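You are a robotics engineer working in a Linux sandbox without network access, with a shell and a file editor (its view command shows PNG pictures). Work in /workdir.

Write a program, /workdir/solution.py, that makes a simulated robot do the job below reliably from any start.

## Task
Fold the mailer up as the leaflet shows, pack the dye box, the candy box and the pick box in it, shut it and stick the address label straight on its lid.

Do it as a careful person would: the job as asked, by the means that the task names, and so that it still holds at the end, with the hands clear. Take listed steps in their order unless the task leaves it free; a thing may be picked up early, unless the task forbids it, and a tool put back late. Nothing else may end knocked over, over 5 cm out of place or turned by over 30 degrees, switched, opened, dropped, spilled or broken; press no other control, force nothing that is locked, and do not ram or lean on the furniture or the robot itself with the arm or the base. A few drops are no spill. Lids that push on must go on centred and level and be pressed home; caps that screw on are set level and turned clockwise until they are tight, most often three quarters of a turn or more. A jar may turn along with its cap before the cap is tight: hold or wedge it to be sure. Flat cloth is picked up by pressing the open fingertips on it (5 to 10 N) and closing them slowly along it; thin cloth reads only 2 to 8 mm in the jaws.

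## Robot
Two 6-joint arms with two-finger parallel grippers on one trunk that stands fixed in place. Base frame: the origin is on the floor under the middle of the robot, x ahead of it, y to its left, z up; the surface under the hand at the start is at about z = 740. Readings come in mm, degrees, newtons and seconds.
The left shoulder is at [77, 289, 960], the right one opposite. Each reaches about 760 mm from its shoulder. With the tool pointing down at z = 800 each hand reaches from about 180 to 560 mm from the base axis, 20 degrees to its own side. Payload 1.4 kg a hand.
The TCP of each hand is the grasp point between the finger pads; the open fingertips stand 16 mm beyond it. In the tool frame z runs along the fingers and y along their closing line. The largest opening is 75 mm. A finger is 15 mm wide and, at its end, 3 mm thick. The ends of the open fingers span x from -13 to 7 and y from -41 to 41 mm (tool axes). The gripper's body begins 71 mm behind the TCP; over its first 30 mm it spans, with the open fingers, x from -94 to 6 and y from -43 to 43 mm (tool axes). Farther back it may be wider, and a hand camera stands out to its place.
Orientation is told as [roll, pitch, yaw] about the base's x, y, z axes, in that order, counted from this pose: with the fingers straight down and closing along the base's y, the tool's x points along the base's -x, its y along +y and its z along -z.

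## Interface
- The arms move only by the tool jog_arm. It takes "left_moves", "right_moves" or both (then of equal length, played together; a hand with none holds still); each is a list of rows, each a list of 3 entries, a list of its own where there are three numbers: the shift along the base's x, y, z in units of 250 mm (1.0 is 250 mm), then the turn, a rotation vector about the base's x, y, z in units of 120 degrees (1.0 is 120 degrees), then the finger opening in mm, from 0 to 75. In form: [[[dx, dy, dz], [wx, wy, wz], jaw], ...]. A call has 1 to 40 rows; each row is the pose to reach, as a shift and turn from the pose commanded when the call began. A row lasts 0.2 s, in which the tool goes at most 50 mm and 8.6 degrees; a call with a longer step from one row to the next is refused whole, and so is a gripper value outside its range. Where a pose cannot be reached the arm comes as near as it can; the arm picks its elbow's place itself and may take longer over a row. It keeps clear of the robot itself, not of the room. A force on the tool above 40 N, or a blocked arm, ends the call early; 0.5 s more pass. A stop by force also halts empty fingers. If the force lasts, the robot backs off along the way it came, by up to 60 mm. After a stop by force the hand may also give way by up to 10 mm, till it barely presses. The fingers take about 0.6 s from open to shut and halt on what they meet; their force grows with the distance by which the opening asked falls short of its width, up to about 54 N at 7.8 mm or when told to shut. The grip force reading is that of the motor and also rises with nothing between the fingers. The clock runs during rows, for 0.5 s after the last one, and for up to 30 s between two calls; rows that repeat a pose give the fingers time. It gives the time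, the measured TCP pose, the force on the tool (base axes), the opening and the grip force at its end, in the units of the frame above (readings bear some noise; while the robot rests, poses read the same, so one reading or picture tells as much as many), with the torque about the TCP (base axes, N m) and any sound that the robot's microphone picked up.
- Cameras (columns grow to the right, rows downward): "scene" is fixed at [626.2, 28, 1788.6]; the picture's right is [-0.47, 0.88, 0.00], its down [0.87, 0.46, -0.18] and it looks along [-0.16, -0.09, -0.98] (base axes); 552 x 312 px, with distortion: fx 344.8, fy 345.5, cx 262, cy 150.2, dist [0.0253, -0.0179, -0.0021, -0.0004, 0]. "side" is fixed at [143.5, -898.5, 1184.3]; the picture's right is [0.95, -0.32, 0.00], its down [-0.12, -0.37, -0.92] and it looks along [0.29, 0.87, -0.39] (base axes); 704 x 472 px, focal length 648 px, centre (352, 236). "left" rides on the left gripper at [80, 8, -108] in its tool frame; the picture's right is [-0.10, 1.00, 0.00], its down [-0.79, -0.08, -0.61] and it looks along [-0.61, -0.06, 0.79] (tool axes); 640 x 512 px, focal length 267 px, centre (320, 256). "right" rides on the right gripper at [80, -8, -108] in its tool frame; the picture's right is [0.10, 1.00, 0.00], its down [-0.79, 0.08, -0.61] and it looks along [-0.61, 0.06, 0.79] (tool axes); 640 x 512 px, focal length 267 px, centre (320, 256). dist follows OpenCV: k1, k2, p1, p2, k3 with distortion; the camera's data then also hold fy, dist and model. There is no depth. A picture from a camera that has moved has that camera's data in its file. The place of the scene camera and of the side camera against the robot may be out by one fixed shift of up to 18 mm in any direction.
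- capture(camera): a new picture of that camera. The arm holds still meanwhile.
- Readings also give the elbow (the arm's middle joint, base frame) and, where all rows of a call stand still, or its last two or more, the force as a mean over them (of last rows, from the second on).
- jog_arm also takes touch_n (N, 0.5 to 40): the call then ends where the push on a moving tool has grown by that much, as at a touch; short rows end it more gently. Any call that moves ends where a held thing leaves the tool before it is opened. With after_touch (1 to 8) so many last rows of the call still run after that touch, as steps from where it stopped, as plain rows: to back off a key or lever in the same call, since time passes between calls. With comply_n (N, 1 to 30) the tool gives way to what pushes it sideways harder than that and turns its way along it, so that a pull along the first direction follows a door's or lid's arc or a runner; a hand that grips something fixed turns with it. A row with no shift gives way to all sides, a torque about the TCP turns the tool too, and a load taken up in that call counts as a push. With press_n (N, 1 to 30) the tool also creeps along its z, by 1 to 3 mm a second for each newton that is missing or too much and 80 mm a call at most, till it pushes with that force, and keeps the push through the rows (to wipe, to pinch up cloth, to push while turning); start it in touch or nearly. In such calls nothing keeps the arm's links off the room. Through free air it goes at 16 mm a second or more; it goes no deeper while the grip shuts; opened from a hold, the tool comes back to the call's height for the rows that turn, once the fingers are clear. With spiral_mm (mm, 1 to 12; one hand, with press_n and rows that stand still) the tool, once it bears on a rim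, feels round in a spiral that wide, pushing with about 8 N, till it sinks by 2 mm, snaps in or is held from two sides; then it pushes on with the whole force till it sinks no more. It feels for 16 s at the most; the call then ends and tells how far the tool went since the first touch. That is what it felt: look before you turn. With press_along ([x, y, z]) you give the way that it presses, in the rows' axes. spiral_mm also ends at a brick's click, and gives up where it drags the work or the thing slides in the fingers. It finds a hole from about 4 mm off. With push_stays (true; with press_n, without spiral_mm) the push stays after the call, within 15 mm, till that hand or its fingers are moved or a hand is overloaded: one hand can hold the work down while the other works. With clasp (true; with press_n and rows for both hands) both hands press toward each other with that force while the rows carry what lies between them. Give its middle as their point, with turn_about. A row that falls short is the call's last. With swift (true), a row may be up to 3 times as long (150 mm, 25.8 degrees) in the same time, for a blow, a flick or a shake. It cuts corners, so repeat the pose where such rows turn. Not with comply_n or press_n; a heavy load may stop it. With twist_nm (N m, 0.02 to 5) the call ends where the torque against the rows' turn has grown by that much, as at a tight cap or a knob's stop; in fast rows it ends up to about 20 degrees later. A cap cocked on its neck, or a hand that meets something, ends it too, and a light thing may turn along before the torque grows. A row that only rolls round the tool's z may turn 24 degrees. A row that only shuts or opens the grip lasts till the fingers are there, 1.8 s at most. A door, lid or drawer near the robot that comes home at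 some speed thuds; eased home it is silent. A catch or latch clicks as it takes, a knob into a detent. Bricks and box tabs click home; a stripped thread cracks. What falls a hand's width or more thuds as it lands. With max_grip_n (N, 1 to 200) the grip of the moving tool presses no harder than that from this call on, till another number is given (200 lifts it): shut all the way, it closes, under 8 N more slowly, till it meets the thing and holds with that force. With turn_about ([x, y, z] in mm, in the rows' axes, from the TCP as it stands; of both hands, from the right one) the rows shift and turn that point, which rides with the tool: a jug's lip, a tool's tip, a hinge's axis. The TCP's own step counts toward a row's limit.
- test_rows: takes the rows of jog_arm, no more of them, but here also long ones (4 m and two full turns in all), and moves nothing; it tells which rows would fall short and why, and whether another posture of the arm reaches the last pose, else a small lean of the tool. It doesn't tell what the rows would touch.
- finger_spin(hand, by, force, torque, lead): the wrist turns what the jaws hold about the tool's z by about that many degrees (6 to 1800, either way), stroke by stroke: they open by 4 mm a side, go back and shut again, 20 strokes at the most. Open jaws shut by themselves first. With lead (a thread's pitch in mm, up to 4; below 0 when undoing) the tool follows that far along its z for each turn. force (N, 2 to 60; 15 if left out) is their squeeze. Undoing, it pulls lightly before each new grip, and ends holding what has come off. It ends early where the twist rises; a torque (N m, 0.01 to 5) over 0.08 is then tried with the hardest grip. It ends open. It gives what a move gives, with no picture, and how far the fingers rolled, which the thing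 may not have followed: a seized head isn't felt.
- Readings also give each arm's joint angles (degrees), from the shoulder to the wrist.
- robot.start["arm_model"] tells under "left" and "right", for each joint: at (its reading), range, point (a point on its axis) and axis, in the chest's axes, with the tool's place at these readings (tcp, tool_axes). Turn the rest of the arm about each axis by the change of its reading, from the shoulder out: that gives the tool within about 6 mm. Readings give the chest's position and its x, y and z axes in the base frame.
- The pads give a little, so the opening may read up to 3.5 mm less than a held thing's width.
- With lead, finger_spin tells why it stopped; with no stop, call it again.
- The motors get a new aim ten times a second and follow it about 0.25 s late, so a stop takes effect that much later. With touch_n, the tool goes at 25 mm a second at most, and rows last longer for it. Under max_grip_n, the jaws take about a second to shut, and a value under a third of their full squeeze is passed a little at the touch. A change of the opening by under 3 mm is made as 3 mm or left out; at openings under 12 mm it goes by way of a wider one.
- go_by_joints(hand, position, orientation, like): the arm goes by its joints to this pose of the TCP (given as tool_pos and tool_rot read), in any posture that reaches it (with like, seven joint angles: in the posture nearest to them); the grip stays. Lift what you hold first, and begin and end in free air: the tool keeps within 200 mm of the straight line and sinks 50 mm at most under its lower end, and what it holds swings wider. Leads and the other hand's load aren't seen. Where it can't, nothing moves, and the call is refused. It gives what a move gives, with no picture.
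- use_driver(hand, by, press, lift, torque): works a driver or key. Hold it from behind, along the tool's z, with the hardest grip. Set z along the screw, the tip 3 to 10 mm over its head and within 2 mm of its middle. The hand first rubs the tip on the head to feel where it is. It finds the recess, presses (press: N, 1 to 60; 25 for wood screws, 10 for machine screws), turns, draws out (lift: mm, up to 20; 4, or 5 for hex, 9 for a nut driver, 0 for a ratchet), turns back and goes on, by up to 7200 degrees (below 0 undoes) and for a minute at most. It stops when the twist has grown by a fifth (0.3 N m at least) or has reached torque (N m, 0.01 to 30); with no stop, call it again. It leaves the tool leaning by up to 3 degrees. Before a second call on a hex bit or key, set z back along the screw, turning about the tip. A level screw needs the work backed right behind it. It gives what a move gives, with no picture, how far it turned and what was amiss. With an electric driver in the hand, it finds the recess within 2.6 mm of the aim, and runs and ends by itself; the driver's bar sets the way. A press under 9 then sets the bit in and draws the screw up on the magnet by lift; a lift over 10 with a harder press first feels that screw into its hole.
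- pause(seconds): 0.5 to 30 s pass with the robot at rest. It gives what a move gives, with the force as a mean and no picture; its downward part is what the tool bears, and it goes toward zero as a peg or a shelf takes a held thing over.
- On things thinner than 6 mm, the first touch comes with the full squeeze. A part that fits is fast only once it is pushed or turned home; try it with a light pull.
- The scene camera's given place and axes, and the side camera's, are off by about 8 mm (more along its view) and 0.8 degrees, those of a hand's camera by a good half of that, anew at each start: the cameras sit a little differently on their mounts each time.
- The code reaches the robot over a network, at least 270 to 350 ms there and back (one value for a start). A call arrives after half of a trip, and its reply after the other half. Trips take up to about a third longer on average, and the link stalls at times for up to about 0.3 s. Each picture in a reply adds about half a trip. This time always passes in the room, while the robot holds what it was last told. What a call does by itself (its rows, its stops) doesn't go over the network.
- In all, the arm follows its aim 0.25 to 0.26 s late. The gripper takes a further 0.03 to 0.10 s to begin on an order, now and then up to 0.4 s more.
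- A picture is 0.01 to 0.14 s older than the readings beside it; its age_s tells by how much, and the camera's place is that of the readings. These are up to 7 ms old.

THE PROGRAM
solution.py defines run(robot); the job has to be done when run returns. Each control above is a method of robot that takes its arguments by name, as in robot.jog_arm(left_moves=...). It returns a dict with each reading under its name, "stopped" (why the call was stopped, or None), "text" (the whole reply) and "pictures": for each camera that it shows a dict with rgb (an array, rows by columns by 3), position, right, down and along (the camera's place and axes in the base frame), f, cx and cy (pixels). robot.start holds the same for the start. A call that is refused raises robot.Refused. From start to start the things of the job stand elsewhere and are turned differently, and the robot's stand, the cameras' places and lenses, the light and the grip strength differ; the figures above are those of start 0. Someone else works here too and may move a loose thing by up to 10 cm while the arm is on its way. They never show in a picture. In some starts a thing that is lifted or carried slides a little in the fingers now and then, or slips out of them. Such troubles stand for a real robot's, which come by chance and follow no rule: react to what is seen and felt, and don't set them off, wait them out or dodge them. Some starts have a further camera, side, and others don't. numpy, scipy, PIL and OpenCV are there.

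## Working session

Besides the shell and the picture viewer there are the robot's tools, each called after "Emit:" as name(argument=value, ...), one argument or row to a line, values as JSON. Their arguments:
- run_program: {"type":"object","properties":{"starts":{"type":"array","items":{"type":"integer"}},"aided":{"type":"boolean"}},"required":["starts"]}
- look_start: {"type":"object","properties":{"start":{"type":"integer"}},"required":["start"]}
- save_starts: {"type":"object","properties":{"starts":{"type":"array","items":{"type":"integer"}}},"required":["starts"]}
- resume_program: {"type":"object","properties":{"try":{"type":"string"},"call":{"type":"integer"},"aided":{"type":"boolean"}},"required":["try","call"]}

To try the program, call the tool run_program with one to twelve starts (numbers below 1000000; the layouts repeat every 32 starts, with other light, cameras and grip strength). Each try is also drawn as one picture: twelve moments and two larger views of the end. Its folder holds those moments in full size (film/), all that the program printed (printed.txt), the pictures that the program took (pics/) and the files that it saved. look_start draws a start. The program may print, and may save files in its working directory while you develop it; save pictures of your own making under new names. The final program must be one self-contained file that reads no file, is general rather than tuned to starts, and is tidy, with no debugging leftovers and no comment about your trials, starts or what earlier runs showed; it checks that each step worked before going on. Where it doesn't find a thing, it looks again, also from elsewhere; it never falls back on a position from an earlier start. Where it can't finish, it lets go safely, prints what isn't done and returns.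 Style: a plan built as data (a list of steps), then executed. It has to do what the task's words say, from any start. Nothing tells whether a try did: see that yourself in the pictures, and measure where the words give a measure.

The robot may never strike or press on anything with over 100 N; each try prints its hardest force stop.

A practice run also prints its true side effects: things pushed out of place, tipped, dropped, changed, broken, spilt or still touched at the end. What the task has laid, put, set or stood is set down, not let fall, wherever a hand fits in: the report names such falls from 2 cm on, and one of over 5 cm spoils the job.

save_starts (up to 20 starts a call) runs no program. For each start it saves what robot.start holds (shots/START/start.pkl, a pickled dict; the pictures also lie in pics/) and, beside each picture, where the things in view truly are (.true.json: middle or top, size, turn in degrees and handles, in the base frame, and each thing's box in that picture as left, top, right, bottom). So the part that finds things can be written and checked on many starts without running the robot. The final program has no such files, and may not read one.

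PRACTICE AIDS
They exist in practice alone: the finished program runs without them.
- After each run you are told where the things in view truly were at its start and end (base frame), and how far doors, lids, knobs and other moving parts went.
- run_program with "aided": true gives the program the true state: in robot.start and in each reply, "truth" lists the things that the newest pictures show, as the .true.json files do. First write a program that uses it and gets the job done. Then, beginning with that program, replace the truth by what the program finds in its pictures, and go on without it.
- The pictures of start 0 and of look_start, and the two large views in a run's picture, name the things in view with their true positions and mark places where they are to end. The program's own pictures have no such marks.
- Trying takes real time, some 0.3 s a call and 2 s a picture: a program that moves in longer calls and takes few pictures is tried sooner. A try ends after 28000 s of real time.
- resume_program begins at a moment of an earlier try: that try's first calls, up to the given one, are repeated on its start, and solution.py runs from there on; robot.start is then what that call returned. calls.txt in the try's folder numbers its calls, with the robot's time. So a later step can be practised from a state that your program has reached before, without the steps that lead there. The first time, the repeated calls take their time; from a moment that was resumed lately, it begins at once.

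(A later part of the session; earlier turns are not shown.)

```bash
cd /workdir; ls; wc -l src/*.py; cat dry.py; cat dev.py; cat solution.py
```

```text
__pycache__
build.py
calfit.py
chk.py
cl.py
comp.py
dev.py
dry.py
ed.py
ev.py
exp.py
geo.py
job.py
kin.py
lib.py
montage.py
ms.py
off.py
old
ops.py
ops2.py
ops3.py
ops4.py
ops5.py
ops6.py
ops7.py
ops8.py
ops9.py
palm.py
pics
probe_an.py
rect.py
reg.py
rig.py
runs
shots
solution.py
src
start0
states
survey.py
t.py
t2.py
t3.py
t4.py
t5.py
tabs.py
tops.py
truths.py
v
vis.py
   117 src/a_geometry.py
   374 src/b_arm.py
   126 src/c_mailer.py
   261 src/d_view.py
   124 src/d_view2.py
   109 src/e_rig.py
    97 src/f_survey.py
   100 src/g_place.py
   147 src/h_fold.py
   360 src/i_fold.py
   262 src/j_pack.py
   137 src/k_shut.py
   102 src/l_label.py
    63 src/z_plan.py
  2379 total
"""dry run with an ideal robot: reach, clearances, call counts (development only)"""
from off import *
import io,contextlib
class Ideal:
    class Refused(Exception): pass
    def __init__(s,read): s.start=s.r={k:v for k,v in read.items() if k not in('pictures','truth')};s.r['time']=0;s.n=0;s.job=None;s.log=[];s.width=2.2;s.quiet=False
    def put(s,h,p,R,jaw):
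        s.r=dict(s.r);s.r[h+'_tool_pos']=list(p);s.r[h+'_tool_rot']=list(Rotation.from_matrix(R@LEVEL).as_euler('xyz',degrees=True));s.r[h+'_opening']=jaw;s.r['stopped']=None;s.r['text']='';s.r['heard']='' if s.quiet else 'click, click'
    def jog_arm(s,**k):
        s.n+=1
        for hand in s.job.rig.hands:
            rows=k.get(hand.name+'_moves')
            if not rows: continue
            p0,R0=hand.aim;where=[f.name for f in __import__('traceback').extract_stack() if f.filename.endswith('job.py') and f.name not in('send','call','follow','go','perform')]
            s.quiet='roll' in where
            g,l=arm_solids(hand.other);other=np.vstack([*g,dense(g[-3:],30)]);card=s.job.mailer.surface();prev=(vec(0,0,0),UPRIGHT)
            for d,w,jaw in rows:
                d,W=vec(*d)*250,rotation(vec(*w)*120);p,R=p0+d,W@R0
                if np.linalg.norm(d-prev[0])>50.01 or np.linalg.norm(rotation_vector(W@prev[1].T))>8.6: s.log.append(('STEP',where[-2:],-99))
                prev=d,W;s.r['time']+=.2
                q=inverse(hand.side,p,R);pt,Rt,_=hand.calibration.true_pose(q)
                if leeway(hand.side,p,R)<1.01: s.log.append(('reach '+hand.name[0],where[-2:],leeway(hand.side,p,R)))
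                for tag,pts,lim in (('other',other,25),('clutter',s.job.rig.clutter,8),('card',card,10 if where[-1]=='travel' else -99),('slab',SLABP,8)):
                    x=gap(pts,hand.side,pt,Rt,jaw) if len(pts) else 99
                    if x<lim: s.log.append((tag+' '+hand.name[0],where[-2:],x))
                x=wgap(dense(s.job.mailer.polygons(),10),hand.side,pt,Rt)
                if x<15: s.log.append(('WRIST '+hand.name[0],where[-2:],x))
            if set(where)&{'move_box','put_in_mailer'}: width=s.box
            else: width=9 if 'roll' in where else 2.2
            s.put(hand.name,p,R,max(jaw,width) if jaw==0 else jaw)
        s.r['time']+=.9;return s.r
    def go_by_joints(s,**k): s.n+=1;return s.r
    def pause(s,seconds): s.r['time']+=seconds;return s.r
def wgap(points,side,position,axes):
    wrist=position-axes@WRIST;out=np.cross(axes[:,2],(300*side-wrist[1],wrist[0]-60,0));out/=np.linalg.norm(out)
    l=(points-wrist)@out;r=np.linalg.norm(points-wrist-l[:,None]*out,axis=1)
    return clearance(np.abs(l-52)-52,r-34)
SLABP=corners((166,140,110),range(-450,451,25),(855,))
job.Rig.shoot=lambda s,h=None:(setattr(s.robot,'n',s.robot.n+1),V())[1]
class V:
    open=1
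    def hide(s,*a): pass
    def cover(s,*a): return 1
job.locate=lambda views,m,spans,far=False:(m.changed(),1)
_st=job.stroke
def stroke(hand,leaf,angle,top,tilt):
    _st(hand,leaf,angle,top,tilt);hand.rig.mailer.angles[leaf.crease]=18 if angle<6 else 31 if angle<22 else 60
job.stroke=stroke
_tu=job.crease_front_wall
def crease_front_wall(j):
    j.mailer.angles['front wall']=30;_tu(j)
PLAN[6]=(PLAN[6][0],crease_front_wall,())
job.Hand.push=lambda s:vec(0,0,-20)
_ep=job.ear_push
_mb=job.move_box
def move_box(j,hand,name,*a,**k):
    j.rig.robot.box=BOXES[name][1]-1;return _mb(j,hand,name,*a,**k)
job.move_box=move_box
_pm=job.put_in_mailer
def put_in_mailer(j,hand,name):
    j.rig.robot.box=BOXES[name][1]-1;return _pm(j,hand,name)
job.put_in_mailer=put_in_mailer
job.slip=lambda *a:(0,0)
job.bare=lambda v:0
job.print=lambda *a:None
def lim(j,hand,name):
    j.picture(hand,INTO);return 1000*(j.mailer.distance(j.boxes[name])<60),0
job.look_into_mailer=lim
def dry(s,scenes=pickle.load(open('v/scenes.pkl','rb')),last=99):
    r=Ideal(pickle.load(open('/workdir/shots/28/start.pkl','rb')));j=Job(r);r.job=j
    b,j.boxes,j.label,j.table=copy.deepcopy(scenes[s]);j.mailer.put(b);j.rig.clutter=j.table.clutter()
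    job.find_box=lambda v,name,c:j.boxes[name];job.find_label=lambda v,c:j.label
    look=job.look_at_leaf
    def look_at_leaf(j,hand,leaf):
        if 'ear' in leaf.crease and hand.other.spot().tip[2]<20 and getattr(j,'seen',None)==leaf.crease: j.mailer.angles[leaf.crease]=87
        j.seen=leaf.crease if hand.other.spot().tip[2]<20 else None
        return look(j,hand,leaf)
    job.look_at_leaf=look_at_leaf;out=[];t0=time.process_time()
    for h in j.rig.hands: rest(h)
    r.log=[]
    try:
        for i,(title,action,args) in list(enumerate(PLAN))[1:last+1]:
            action(j,*[getattr(j.rig,a,a) for a in args]);worst={}
            for tag,where,x in r.log: k=tag+' '+'/'.join(where);worst[k]=min(worst.get(k,99),x)
            r.log=[]
            if worst: out.append('  %d M%.0f,%.0f,%.0f '%(i,j.mailer.x,j.mailer.y,j.mailer.yaw)+'; '.join('%s %.0f'%kv for kv in worst.items()))
    except Exception as e:
        import traceback;out.append('  FAILED %d %r %s'%(i,e,[f.name+':%d'%f.lineno for f in traceback.extract_tb(e.__traceback__)][1:]))
    job.look_at_leaf=look
    print('==',s,'calls',r.n,'time %.0f cpu %.0f'%(r.r['time'],time.process_time()-t0));print('\n'.join(out),flush=True);return j
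if __name__=='__main__':
    for s in sys.argv[1:]: dry(int(s))
"""development wrapper: logging and truth (not part of the final program)"""
import sys,pickle,time,traceback,os,glob,re
sys.path.insert(0,'/workdir')
import numpy as np
import job
from job import *
np.set_printoptions(precision=1,suppress=True,linewidth=200)
T={};NOW={};PICS=[];MOVES=[];LOOKS=[];N=[0];J=[None];CFG=dict(override=False,last=99,verbose=False,attempts=2)
RUN=os.path.basename(os.getcwd());START=int(RUN.split('start')[-1].split('_')[0]) if 'start' in RUN else -1
def short(n): return ''.join(w[0] for w in n.split()).upper()
_call=Rig.call
def call(self,control,**a):
    N[0]+=1
    r=_call(self,control,**a)
    read={k:v for k,v in self.last.items() if k not in('pictures','truth','text')}
    if control=='capture':
        NOW.clear()
        for t in r.get('truth') or []: T[t['name']]=NOW[t['name']]=t
        PICS.append(dict(cam=a['camera'],pic={k:v for k,v in r['pictures'][a['camera']].items() if k!='rgb'},read=read,n=N[0],truth=r.get('truth'),
                         png=cv2.imencode('.png',r['pictures'][a['camera']]['rgb'])[1],mailer=copy.deepcopy(J[0].mailer) if J[0] else None))
    else: MOVES.append(dict(n=N[0],control=control,kw={k:v for k,v in a.items() if not k.endswith('moves')},read=read,aim={h.name:h.aim for h in self.hands},
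                            where=[f.name+':%d'%f.lineno for f in traceback.extract_stack()[-8:-1] if f.filename.endswith('job.py')]))
    if r.get('heard') and 'click' not in r['heard']: print('   heard',N[0],r['heard'][:60])
    return r
Rig.call=call
def true_angles(src=None): return {k[7:]:t['now'] for k,t in (src or NOW).items() if k.startswith('mailer ') and 'now' in t}
_locate=job.locate
def locate(views,mailer,spans,*a,**k):
    t0=time.process_time();seen,share=_locate(views,mailer,spans,*a,**k);tr=true_angles()
    LOOKS.append(dict(pic=len(PICS)-1,prior=copy.deepcopy(mailer),spans=spans,args=(a,k),seen=copy.deepcopy(seen),share=share,cpu=time.process_time()-t0))
    bad=[n for n in spans if n in tr and abs(tr[n]-seen.angles[n])>5]
    if bad or share<.55 or CFG['verbose']: print('   look',len(PICS)-1,'n',N[0],'share %.2f'%share,' '.join('%s %.0f/%.0f'%(short(n),seen.angles[n],tr.get(n,np.nan)) for n in spans))
    if CFG['override']:
        for n in bad: seen.angles[n]=tr[n]
    return seen,share
job.locate=locate
def traced(name,show):
    f=getattr(job,name)
    def g(*a,**k):
        r=f(*a,**k);print('  ',name,'p%d'%(len(PICS)-1),show(r,*a));return r
    setattr(job,name,g)
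def rel(p,m): return p and (m.to_local(p.origin)[:2].round(1).tolist(),round(float(p.yaw-m.yaw),1))
def true_label():
    l,m=T.get('address label'),T.get('mailer');return l and m and (rel(Frame(*l['centre'][:2],l['yaw']),Frame(*m['centre'][:2],m['yaw'])),l['centre'][2])
traced('slip',lambda r,*a:(a[2],r))
traced('find_label_over',lambda r,v,m,h:(rel(r,m),'true',true_label()))
_let_go=job.let_go
def let_go(j):
    print('   n',N[0],[f.name+':%d'%f.lineno for f in traceback.extract_tb(sys.exc_info()[2])][1:4])
    try: j.rig.call('capture',camera='scene')
    except Trouble: pass
    _let_go(j)
job.let_go=let_go
def save(**k):
    j=J[0];pickle.dump(dict(pics=PICS,moves=MOVES,looks=LOOKS,cal={h.name:h.calibration.values for h in j.rig.hands},wood={h.name:h.wood for h in j.rig.hands},**k),open('log.pkl','wb'))
def keep(j,i):
    robot,last=j.rig.robot,j.rig.last;j.rig.robot=None;j.rig.last={k:v for k,v in last.items() if k not in('pictures','truth')}
    os.makedirs('/workdir/states',exist_ok=True)
    pickle.dump((j,i,N[0],T),open('/workdir/states/%s_%02d_%d_%.1f.pkl'%(RUN,i,N[0],last['time']),'wb'));j.rig.robot,j.rig.last=robot,last
def restore(robot):
    t=robot.start['time'];c=[]
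    for f in glob.glob('/workdir/states/*_start%d_*.pkl'%START):
        c.append((abs(float(f[:-4].split('_')[-1])-t),f))
    f=min(c)[1];j,i,N[0],tt=pickle.load(open(f,'rb'));T.update(tt);j.rig.robot,j.rig.last=robot,robot.start
    print('resumed',os.path.basename(f),'dt %.1f'%min(c)[0]);return j,i
def state(j):
    m=j.mailer;t=T.get('mailer');s='M %.0f,%.0f,%.0f'%(m.x,m.y,m.yaw)
    if t: s+=' d%.0f,%.0f,%.0f'%(m.x-t['centre'][0],m.y-t['centre'][1],wrap(m.yaw-t['yaw']))
    return s
def main(robot,**cfg):
    CFG.update(cfg);first=0
    if robot.start['time']>1: j,first=restore(robot)
    else: j=Job(robot)
    J[0]=j;old=true_angles(T) if T else {};t0=time.time()
    try:
        for i,step in list(enumerate(PLAN))[first:CFG['last']+1]:
            if i>first: keep(j,i)
            if not perform(j,*step,attempts=CFG['attempts']): raise RuntimeError('step')
            new=true_angles(T) if T else {}
            print(i,step[1].__name__,'n%d t%.0f'%(N[0],j.rig.last['time']),state(j),' '.join('%s=%.0f'%(short(k),v) for k,v in new.items() if abs(v-old.get(k,0))>3));old=new
        keep(j,i+1)
    except Exception as e:
        print('FAILED',i,'n',N[0],repr(e)[:250],[f.name+':%d'%f.lineno for f in traceback.extract_tb(e.__traceback__)][2:])
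    for c in ('scene','side'):
        try: j.rig.call('capture',camera=c)
        except Trouble: pass
    print('end',state(j),' '.join('%s=%.0f'%(short(k),v) for k,v in true_angles(T).items() if abs(v)>3),'real %.0f'%(time.time()-t0));save()
def tell(j,tag,hand=None,cams=('side','scene'),only=None):
    a={}
    for c in cams:
        try: j.rig.call('capture',camera=c);a.update(true_angles())
        except Trouble: pass
    s=''
    if hand:
        sp=hand.spot();s='tip %s jaw %.1f g%.0f F %s'%(sp.tip.round(1),hand.opening,j.rig.last[hand.name+'_gripper_force'],vec(*j.rig.last[hand.name+'_contact_force']).round())
    t=T['mailer'];print(tag,'p%d'%(len(PICS)-1),s,'M',t['centre'],t['yaw'],' '.join('%s=%.0f'%(short(k),v) for k,v in sorted(a.items()) if abs(v)>3 and (only is None or any(o in k for o in only))))
import sys; sys.path.insert(0,'/workdir')
import dev
def run(robot): dev.main(robot,override=False,attempts=2)
```

```bash
cd /workdir; cat src/a_geometry.py src/b_arm.py
```

```text
"""Folds the mailer, packs the three boxes in it, shuts it and sticks the address label on its lid.

Lengths are in mm, angles in degrees and forces in N. Hand poses are written for the right hand in a
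frame on the table (u to the right, v away from the robot, z up) and are mirrored for the left hand.
"""
import copy
import itertools
import math
import re
from contextlib import contextmanager
from dataclasses import dataclass, replace

import cv2
import numpy as np
from scipy import ndimage
from scipy.spatial.transform import Rotation

TABLE = 740.0
UPRIGHT = np.eye(3)


class Trouble(Exception):
    """A step did not go as it should."""


# ---------------------------------------------------------------- geometry

def vec(*values):
    return np.array(values, float)


def rotation(vector):
    return cv2.Rodrigues(np.radians(np.asarray(vector, float)))[0]


def rotation_vector(matrix):
    return Rotation.from_matrix(matrix).as_rotvec(degrees=True)


def rx(angle):
    return rotation((angle, 0, 0))


def ry(angle):
    return rotation((0, angle, 0))


def rz(angle):
    return rotation((0, 0, angle))


def polar(angle):
    return vec(math.cos(math.radians(angle)), math.sin(math.radians(angle)))


def wrap(angle, period=360):
    return (angle + period / 2) % period - period / 2


def corners(*spans):
    return np.array(list(itertools.product(*spans)), float)


def rectangle(length, width, height=0, shift=0):
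    return vec((1, 1, 0), (-1, 1, 0), (-1, -1, 0), (1, -1, 0)) * vec(length, width, 0) / 2 + vec(0, shift, height)


def dense(polygons, step=12):
    """Points along the outlines of polygons."""
    return np.vstack([np.linspace(start, end, 1 + int(np.linalg.norm(end - start) / step), endpoint=False)
                      for polygon in polygons for start, end in zip(polygon, np.roll(polygon, -1, axis=0))])


@dataclass
class Frame:
    """A place on the table. At a yaw of -90 its v axis points straight away from the robot."""
    x: float
    y: float
    yaw: float = -90.0

    @property
    def origin(self):
        return vec(self.x, self.y, TABLE)

    @property
    def axes(self):
        return rz(self.yaw)

    def to_base(self, points):
        return np.asarray(points, float) @ self.axes.T + self.origin

    def to_local(self, points):
        return (np.asarray(points, float) - self.origin) @ self.axes

    def place(self):
        return Frame(self.x, self.y, self.yaw)

    def put(self, other):
        self.x, self.y, self.yaw = other.x, other.y, other.yaw

    def distance(self, other):
        return math.hypot(self.x - other.x, self.y - other.y)


def climb(score, start, steps, rounds=3):
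    """Pattern search for the highest score near start."""
    best, steps = np.array(start, float), np.array(steps, float)
    top = score(best)
    for _ in range(rounds):
        for _ in range(12):
            trials = [best + sign * step for step in np.diag(steps) for sign in (1, -1)]
            scores = [score(trial) for trial in trials]
            if max(scores) <= top:
                break
            best, top = trials[int(np.argmax(scores))], max(scores)
        steps /= 2
    return best, top


# ---------------------------------------------------------------- arms

TIP = 16.0                                              # fingertips beyond the TCP
WRIST = vec(44, 0, 166.3)                               # the TCP from the wrist, in tool axes
CAMERA_PITCH = 37.7
DOWN = (0, 0, -1)
LEVEL = np.diag([-1.0, 1.0, -1.0])                      # tool axes at roll, pitch, yaw = 0
PLAIN = vec((0, -1, 0), (-1, 0, 0), (0, 0, -1))         # the same in a frame at a yaw of -90
JOINT_RANGE = vec((-148, 173), (-88, 118), (22, 175), (-88, 88), (2, 178), (-118, 118))
STIFFNESS = vec(320, 320, 320, 36, 15, 12)              # N m per radian
SAG = vec(0, 1.5, 0.8, 3.1, 8.0, 1.7)                   # bend beyond the readings, per metre of the hand's lever
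FOOT = corners((120, 170), range(-450, 451, 30), (TABLE + 70, TABLE + 118))     # the robot's foot, which the arms keep off
FINGER = ((16, -5.5, 2), (-6, -29, 5.5), (-28, -56, 14), (-44, -94, 23), (-55, -94, 24.5))  # z, least x, thickness


def forward(side, angles):
    """TCP, tool axes, joint points and joint axes of the left (side 1) or right (side -1) arm."""
    y = 300 * side
    points = vec((60, y, 960), (80, y, 960), (80, y, 1224), (20, y, 1469), (20, y, 1543), (20, y, 1543))
    axes = vec((0, 0, -side), (0, 1, 0), (0, 1, 0), (0, 1, 0), (-side, 0, 0), (0, 1, 0))
    turn, shift = UPRIGHT, np.zeros(3)
    for i, angle in enumerate(angles):
        step = rotation(axes[i] * angle)
        placed = turn @ points[i] + shift
        axes[i], turn = turn @ axes[i], turn @ step
        shift, points[i] = placed - turn @ points[i], placed
    return turn @ vec(64, 133.7 * side, 1543) + shift, turn @ vec((1, 0, 0), (0, 0, -side), (0, side, 0)), points, axes


def inverse(side, position, axes):
    """Joint angles for a tool pose, or None beyond the arm's length."""
    wx, wy, wz = (position - axes @ WRIST - (60, 300 * side, 960)).tolist()
    (xx, yx, zx), (xy, yy, zy), (xz, yz, zz) = axes.tolist()
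    swing = math.atan2(wy, wx)
    cos, sin = math.cos(swing), math.sin(swing)
    pitch = math.atan2(zx * cos + zy * sin, zz) % math.tau
    out, up = math.hypot(wx, wy) - 20 - 74 * math.sin(pitch), wz - 74 * math.cos(pitch)
    upper, fore = 264, math.hypot(60, 245)
    bend = (out ** 2 + up ** 2 - upper ** 2 - fore ** 2) / (2 * upper * fore)
    if abs(bend) > 1:
        return None
    bend = math.acos(bend)
    shoulder = math.atan2(out, up) - math.atan2(fore * math.sin(bend), upper + fore * math.cos(bend))
    elbow = bend + math.atan2(60, 245)
    tilt = math.acos(max(-1, min(1, side * (zx * sin - zy * cos))))
    a, b, c = cos * math.cos(pitch), sin * math.cos(pitch), -math.sin(pitch)
    roll = side * math.atan2(a * yx + b * yy + c * yz, a * xx + b * xy + c * xz)
    return np.degrees((-side * swing, shoulder, elbow, pitch - shoulder - elbow, tilt, roll))


def leeway(side, position, axes):
    """How far the joints stay within their ranges."""
    angles = inverse(side, position, axes)
    if angles is None:
        return -60.0
    return min((angles - JOINT_RANGE[:, 0]).min(), (JOINT_RANGE[:, 1] - angles).min())


def within_reach(side, position, axes):
    """The pose itself, or the nearest one pitched or rolled about the fingertips that the arm reaches."""
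    if leeway(side, position, axes) > 0.5:
        return position, axes
    tip = position + TIP * axes[:, 2]
    across = vec(300 * side - tip[1], tip[0] - 60, 0)
    for angle, axis, sign in itertools.product(range(1, 50), (across / np.linalg.norm(across), axes[:, 2]), (1, -1)):
        turned = rotation(axis * angle * sign) @ axes
        if leeway(side, tip - TIP * turned[:, 2], turned) > 0.5:
            return tip - TIP * turned[:, 2], turned
    raise Trouble("a pose is out of reach")


def levers(side, angles, point=None):
    """Joint torques in N m per newton at a point, or else at the hand's centre of mass."""
    position, axes, points, joint_axes = forward(side, angles)
    point = position - axes @ (30, 0, 85) if point is None else point
    return np.cross(joint_axes, (point - points) / 1000)


class Calibration:
    """How an arm truly stands: shift and turn of its base, joint offsets, shift and turn of its camera."""
    USUAL = vec(1.8, 0, -1, 0, -1, 0, 0, 0.2, 0.1, 0.1, 0, 0, 0, 0, 0, 0, 0, 0)
    SPREAD = vec(9, 2.5, 1, 0.35, 0.5, 0.4, 0.5, 0.5, 0.4, 1.9, 1.6, 2.8, 3, 3.5, 12, 0.4, 0.4, 0.4)

    def __init__(self, side, values=USUAL):
        self.side, self.values, self.offsets = side, values, values[6:12]
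        self.mount = np.r_[ry(-CAMERA_PITCH) @ values[12:15], values[15:]]
        shoulder = vec(60, 300 * side, 960)
        self.turn = rotation(values[3:6])
        self.shift = values[:3] + shoulder - self.turn @ shoulder

    def bend(self, angles):
        return self.offsets + SAG * (levers(self.side, angles) @ DOWN)

    def true_pose(self, angles):
        """TCP, tool axes and joint points at these joint readings."""
        position, axes, points, _ = forward(self.side, angles + self.bend(angles))
        return self.turn @ position + self.shift, self.turn @ axes, points @ self.turn.T + self.shift

    def readings(self, position, axes):
        """The joint readings at which the tool truly has this pose, or a near one."""
        angles = inverse(self.side, *within_reach(self.side, self.turn.T @ (position - self.shift), self.turn.T @ axes))
        return angles - self.bend(angles)

    def camera_pose(self, view):
        """Where the hand's camera truly was for a picture."""
        (read, read_axes), (position, axes, _) = forward(self.side, view.angles)[:2], self.true_pose(view.angles)
        position = position + axes @ (read_axes.T @ (view.given.position - read) + self.mount[:3])
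        return position, axes @ rotation(self.mount[3:]) @ read_axes.T @ view.given.axes

    def fingertip_pixels(self, view):
        """Where the open fingertips show in a picture."""
        position, axes = forward(self.side, view.angles)[:2]
        camera = view.given.moved(np.r_[axes @ self.mount[:3], axes @ self.mount[3:]])
        return camera.project(corners((6,), (-39.2, 39.2), (15.5,)) @ axes.T + position)


def gripper_parts(jaw):
    """The gripper as convex sets of points in tool axes: finger pieces, body, motor and camera."""
    parts = [np.vstack([corners((x, 6.5), (sign * jaw / 2, sign * (jaw / 2 + thick)), (z,)) for z, x, thick in pair])
             for pair in zip(FINGER, FINGER[1:]) for sign in (1, -1)]
    motor = vec(*[(*(30 * polar(angle) - (44, 0)), z) for angle in range(0, 360, 45) for z in (-81, -205)])
    return parts + [corners((-94, 7), (-43, 43), (-53, -81)), motor, corners((-15, 108), (-20, 20), (-106, -140))]


def gap(points, side, position, axes, jaw):
    """How far the gripper and the wrist's motor are from the nearest of these points; negative if one is within them."""
    half = max(43, jaw / 2 + 24)
    middles = vec((-11, 0, 5), (-25, 0, -17), (-44, 0, -54), (-44, 0, -160), (46, 0, -123))
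    sizes = vec((18, jaw / 2 + 6, 11), (32, jaw / 2 + 14, 11), (51, half, 27), (30, 30, 80), (62, 20, 17))
    wrist = position - axes @ WRIST
    out = np.cross(axes[:, 2], (300 * side - wrist[1], wrist[0] - 60, 0))
    out /= np.linalg.norm(out)
    motor = np.abs((points - wrist - 52 * out) @ np.c_[out, axes[:, 2], np.cross(out, axes[:, 2])]) - (52, 33, 33)
    beyond = np.vstack([motor, *(np.abs((points - position) @ axes - middles[:, None]) - sizes[:, None])])
    return (np.linalg.norm(np.maximum(beyond, 0), axis=1) + np.minimum(beyond.max(axis=1), 0)).min()


def between(start, end, step, turn_step):
    """Evenly spaced poses after one pose up to another."""
    shift, turn = end[0] - start[0], rotation_vector(end[1] @ start[1].T)
    count = math.ceil(max(np.linalg.norm(shift) / step, np.linalg.norm(turn) / turn_step, 1e-6))
    return [(start[0] + share * shift, rotation(share * turn) @ start[1]) for share in np.arange(1, count + 1) / count]


@dataclass
class Spot:
    """A pose of the hand, given by where a fingertip is."""
    tip: tuple
    turn: np.ndarray = None     # from fingers down, closing along u
    jaw: float = 0
    push: tuple = (0, 0, 0)     # force that the tip is to exert
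    finger: int = 0             # which tip: 0 midway; unturned, 1 is the outer and -1 the inner one
    grip: float = None          # opening to ask for, where the card is to keep the fingers at jaw

    def __post_init__(self):
        self.tip = np.array(self.tip, float)
        self.turn = UPRIGHT if self.turn is None else self.turn

    def shifted(self, u=0, v=0, z=0):
        return replace(self, tip=self.tip + (u, v, z))

    def backed(self, distance):
        """The same pose, drawn back along the fingers."""
        return replace(self, tip=self.tip + distance * self.turn[:, 2])

    def centred(self):
        """The same pose, given by the point between the fingertips."""
        return replace(self, tip=self.tip - self.turn[:, 0] * self.finger * self.jaw / 2, finger=0)

    def raised(self):
        """Higher by as much as a leaning fingertip's corner hangs below its middle."""
        return self.shifted(z=6 * abs(self.turn[2, 1]))

    def pressing(self, force):
        return replace(self, push=(0, 0, -force))

    def opened(self, jaw):
        return replace(self, jaw=jaw, grip=None)


class Hand:
    """One arm. It keeps track of its commanded pose and allows for the give of its joints."""

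    def __init__(self, rig, name, frame):
        self.rig, self.name, self.frame = rig, name, frame
        self.side = 1 if name == "left" else -1
        self.mirror = np.diag([-self.side, 1.0, 1.0])
        self.calibration, self.wood = Calibration(self.side), None
        self.aim, self.jaw = self.reading(), min(75.0, self.opening)

    @property
    def other(self):
        return self.rig.right if self.side == 1 else self.rig.left

    @property
    def opening(self):
        return self.rig.last[self.name + "_opening"]

    @property
    def force(self):
        return np.linalg.norm(self.rig.last[self.name + "_contact_force"])

    @contextmanager
    def working_in(self, frame):
        usual, self.frame = self.frame, frame
        try:
            yield
        finally:
            self.frame = usual

    def reading(self):
        turn = Rotation.from_euler("xyz", self.rig.last[self.name + "_tool_rot"], degrees=True).as_matrix()
        return vec(*self.rig.last[self.name + "_tool_pos"]), turn @ LEVEL

    def angles(self):
        return inverse(self.side, *self.reading())

    def true_pose(self):
        return self.calibration.true_pose(self.angles())

    def spot(self, finger=0):
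        """Where the hand is now, in its frame."""
        position, axes = self.true_pose()[:2]
        turn = self.mirror @ self.frame.axes.T @ axes @ np.diag([1, -self.side, 1]) @ PLAIN.T
        tip = self.mirror @ self.frame.to_local(position) + turn @ vec(finger * self.opening / 2, 0, -TIP)
        return Spot(tip, turn, self.opening, finger=finger, grip=self.jaw)

    def pose(self, spot, frame=None):
        """TCP and tool axes for a spot."""
        frame = frame or self.frame
        centre = spot.tip - spot.turn @ vec(spot.finger * spot.jaw / 2, 0, -TIP)
        axes = frame.axes @ self.mirror @ spot.turn @ PLAIN @ np.diag([1, -self.side, 1])
        return frame.to_base(self.mirror @ centre), axes

    def leeway(self, spots, frame=None):
        return min(leeway(self.side, *self.pose(spot, frame)) for spot in spots)

    def command(self, spot, frame=None):
        """The pose and opening to command so that the hand comes to the spot and pushes as it says."""
        frame = frame or self.frame
        angles = self.calibration.readings(*self.pose(spot, frame))
        position, axes = forward(self.side, angles)[:2]
        tip = position + axes @ (0, self.side * spot.finger * spot.jaw / 2, TIP)
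        torque = levers(self.side, angles, tip) @ frame.axes @ self.mirror @ spot.push
        position, axes = forward(self.side, angles + np.degrees(torque / STIFFNESS))[:2]
        return position, axes, spot.jaw if spot.grip is None else spot.grip

    def push(self):
        """The force that the fingertips exert, from how far the joints trail their command."""
        position, axes = self.reading()
        angles, aimed = self.angles(), inverse(self.side, *within_reach(self.side, *self.aim))
        weight = 1 / vec(1, 1, 1, 0.15, 0.1, 0.1)
        lever = levers(self.side, angles, position + TIP * axes[:, 2]) * weight[:, None]
        force = np.linalg.lstsq(lever, np.radians(aimed - angles) * STIFFNESS * weight, rcond=None)[0]
        return self.mirror @ self.frame.axes.T @ force

    def go(self, *spots, **options):
        return self.follow([self.command(spot) for spot in spots], **options)

    def risk(self, pose, jaw, obstacles):
        """Grows as a pose comes near to obstacles or to the ends of the joints' ranges."""
        return max(0, 25 - gap(obstacles, self.side, *pose, jaw)) ** 2 + 30 * max(0, 2 - leeway(self.side, *pose))

    def travel(self, spot, speed=240, rest=0):
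        """Goes to a spot through free air, over or round the mailer and the other hand."""
        mailer, obstacles = self.rig.mailer, self.rig.obstacles(self)
        start, goal, jaw = self.true_pose()[:2], self.pose(spot), max(spot.jaw, self.opening)

        def moved(pose, height, out=-np.inf, front=np.inf):
            u, v, z = self.mirror @ mailer.to_local(pose[0])
            return mailer.to_base(self.mirror @ (max(u, out), min(v, front), max(z, height))), pose[1]

        def cost(way):
            legs = list(zip([start] + way, way + [goal]))
            if max(np.linalg.norm(rotation_vector(a[1] @ b[1].T)) for a, b in legs) > 160:
                return np.inf
            return sum(self.risk(pose, jaw, obstacles) + 3 for leg in legs for pose in between(*leg, 30, 12))

        end = self.command(spot)
        halfway = forward(self.side, (self.angles() + self.calibration.readings(*goal)) / 2)[1]
        ways = [[], [((start[0] + goal[0]) / 2, halfway)]]
        for height in (120, 200, 260):
            first, last = moved(start, height), moved(goal, height)
            ways += [[first], [last], [first, last], [first, ((first[0] + last[0]) / 2, halfway), last],
                     [first, moved(start, height, 290), moved(goal, height, 290), last]]
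            ways += [[first, (moved(start, height, 280, -50)[0], axes), last] for axes in (start[1], goal[1], halfway)]
        vias = [(*forward(self.side, self.calibration.readings(*pose))[:2], self.jaw) for pose in min(ways, key=cost)]
        self.follow(vias + [end], speed=speed, rest=rest)

    def grip(self, jaw, rest=3, **options):
        return self.follow([(*self.aim, jaw)], rest=rest, **options)

    def nudge(self, shift, **options):
        return self.follow([(self.aim[0] + shift, self.aim[1], self.jaw)], **options)

    def follow(self, goals, speed=200, spin=40, rest=0, **options):
        """Moves through commanded poses, then stands still for so many rows. Returns what was heard."""
        rows = [(*within_reach(self.side, *pose), goal[2])
                for start, goal in zip([self.aim] + goals, goals) for pose in between(start, goal, speed / 5, spin / 5)]
        rows += rows[-1:] * rest
        heard = ""
        while rows:
            done = self.send(rows[:40], options)
            rows, heard = rows[done:], heard + str(self.rig.last.get("heard") or "")
        return heard

    def send(self, rows, options):
        """One jog call. Returns how many of the rows are done."""
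        start, start_axes = self.aim
        moves = [[((position - start) / 250).tolist(), (rotation_vector(axes @ start_axes.T) / 120).tolist(), float(jaw)]
                 for position, axes, jaw in rows]
        reply = self.rig.call("jog_arm", **{self.name + "_moves": moves}, **options)
        stopped = str(reply["stopped"] or "")
        row = re.search(r"row (\d+)", stopped)
        done = min(max(int(row.group(1)), 1), len(rows)) if row else len(rows)
        position, axes, self.jaw = rows[done - 1]
        if "press_n" in options:
            height = self.reading()[0][2] - max(0, reply[self.name + "_contact_force"][2]) / 2
            position = vec(*position[:2], height)
        self.aim = self.reading() if "now the measured" in stopped else (position, axes)
        if stopped and "left the tool" not in stopped:
            self.aim = self.reading()
            raise Trouble(f"the {self.name} hand was stopped: {stopped}")
        if "would meet the robot" in reply["text"] and np.linalg.norm(self.aim[0] - self.reading()[0]) > 25:
            self.anchor()
            raise Trouble(f"the robot's own body is in the way of the {self.name} hand")
        return done

    def miss(self, spot, speed=60):
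        """Goes to a spot in free air. Returns how far the joints' friction keeps the tip from it."""
        self.go(spot, speed=speed, rest=2)
        return np.clip(spot.tip - self.spot(spot.finger).tip, -7, 7)

    def settle(self, spot):
        """Lowers the fingertips till they press as the spot says. Returns how much higher than the spot that is."""
        height, touch = 3.0, [spot.pressing(0).shifted(z=-3)] * 2
        for _ in range(4):
            self.go(*touch, spot.shifted(z=height), speed=30, rest=1)
            excess, touch = spot.push[2] - self.push()[2] - 3, []
            if abs(excess) < 3:
                break
            height += np.clip(excess / 4, -3, 3)
        return height

    def pinch(self, spot, **options):
        """Shuts the fingers on card."""
        self.go(spot, rest=4, max_grip_n=200, **options)
        if self.opening < 1:
            raise Trouble(f"the {self.name} hand missed the card")

    def swing(self, spots, force, frames=itertools.repeat(None), **options):
        """Moves on from the first spot through the others while it presses the work down on the table."""
        goals = [self.command(spot, frame) for spot, frame in zip(spots, frames)]
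        sunk = vec(0, 0, self.aim[0][2] - goals[0][0][2])
        return self.follow([(position + sunk, axes, jaw) for position, axes, jaw in goals[1:]], speed=60, spin=25,
                           press_n=force, press_along=DOWN, **options)

    def leave(self, jaw=24, distance=90):
        """Lets go and draws back along the fingers, or upward if the robot's foot is near."""
        self.grip(jaw, max_grip_n=200)
        back = -distance * self.aim[1][:, 2]
        clear = gap(FOOT, self.side, self.aim[0] + back, self.aim[1], jaw) > 20
        self.nudge(back if clear else (0, 0, 0.8 * distance), speed=150, rest=1)
        self.anchor()

    def anchor(self):
        """Makes the commanded pose certain again after pressing. The hand has to be in free air."""
        position, axes = self.reading()
        angles = Rotation.from_matrix(axes @ LEVEL).as_euler("xyz", degrees=True)
        self.rig.call("go_by_joints", hand=self.name, position=position.tolist(), orientation=angles.tolist(),
                      like=self.rig.last[self.name + "_joint angles"])
        self.aim = position, axes
```

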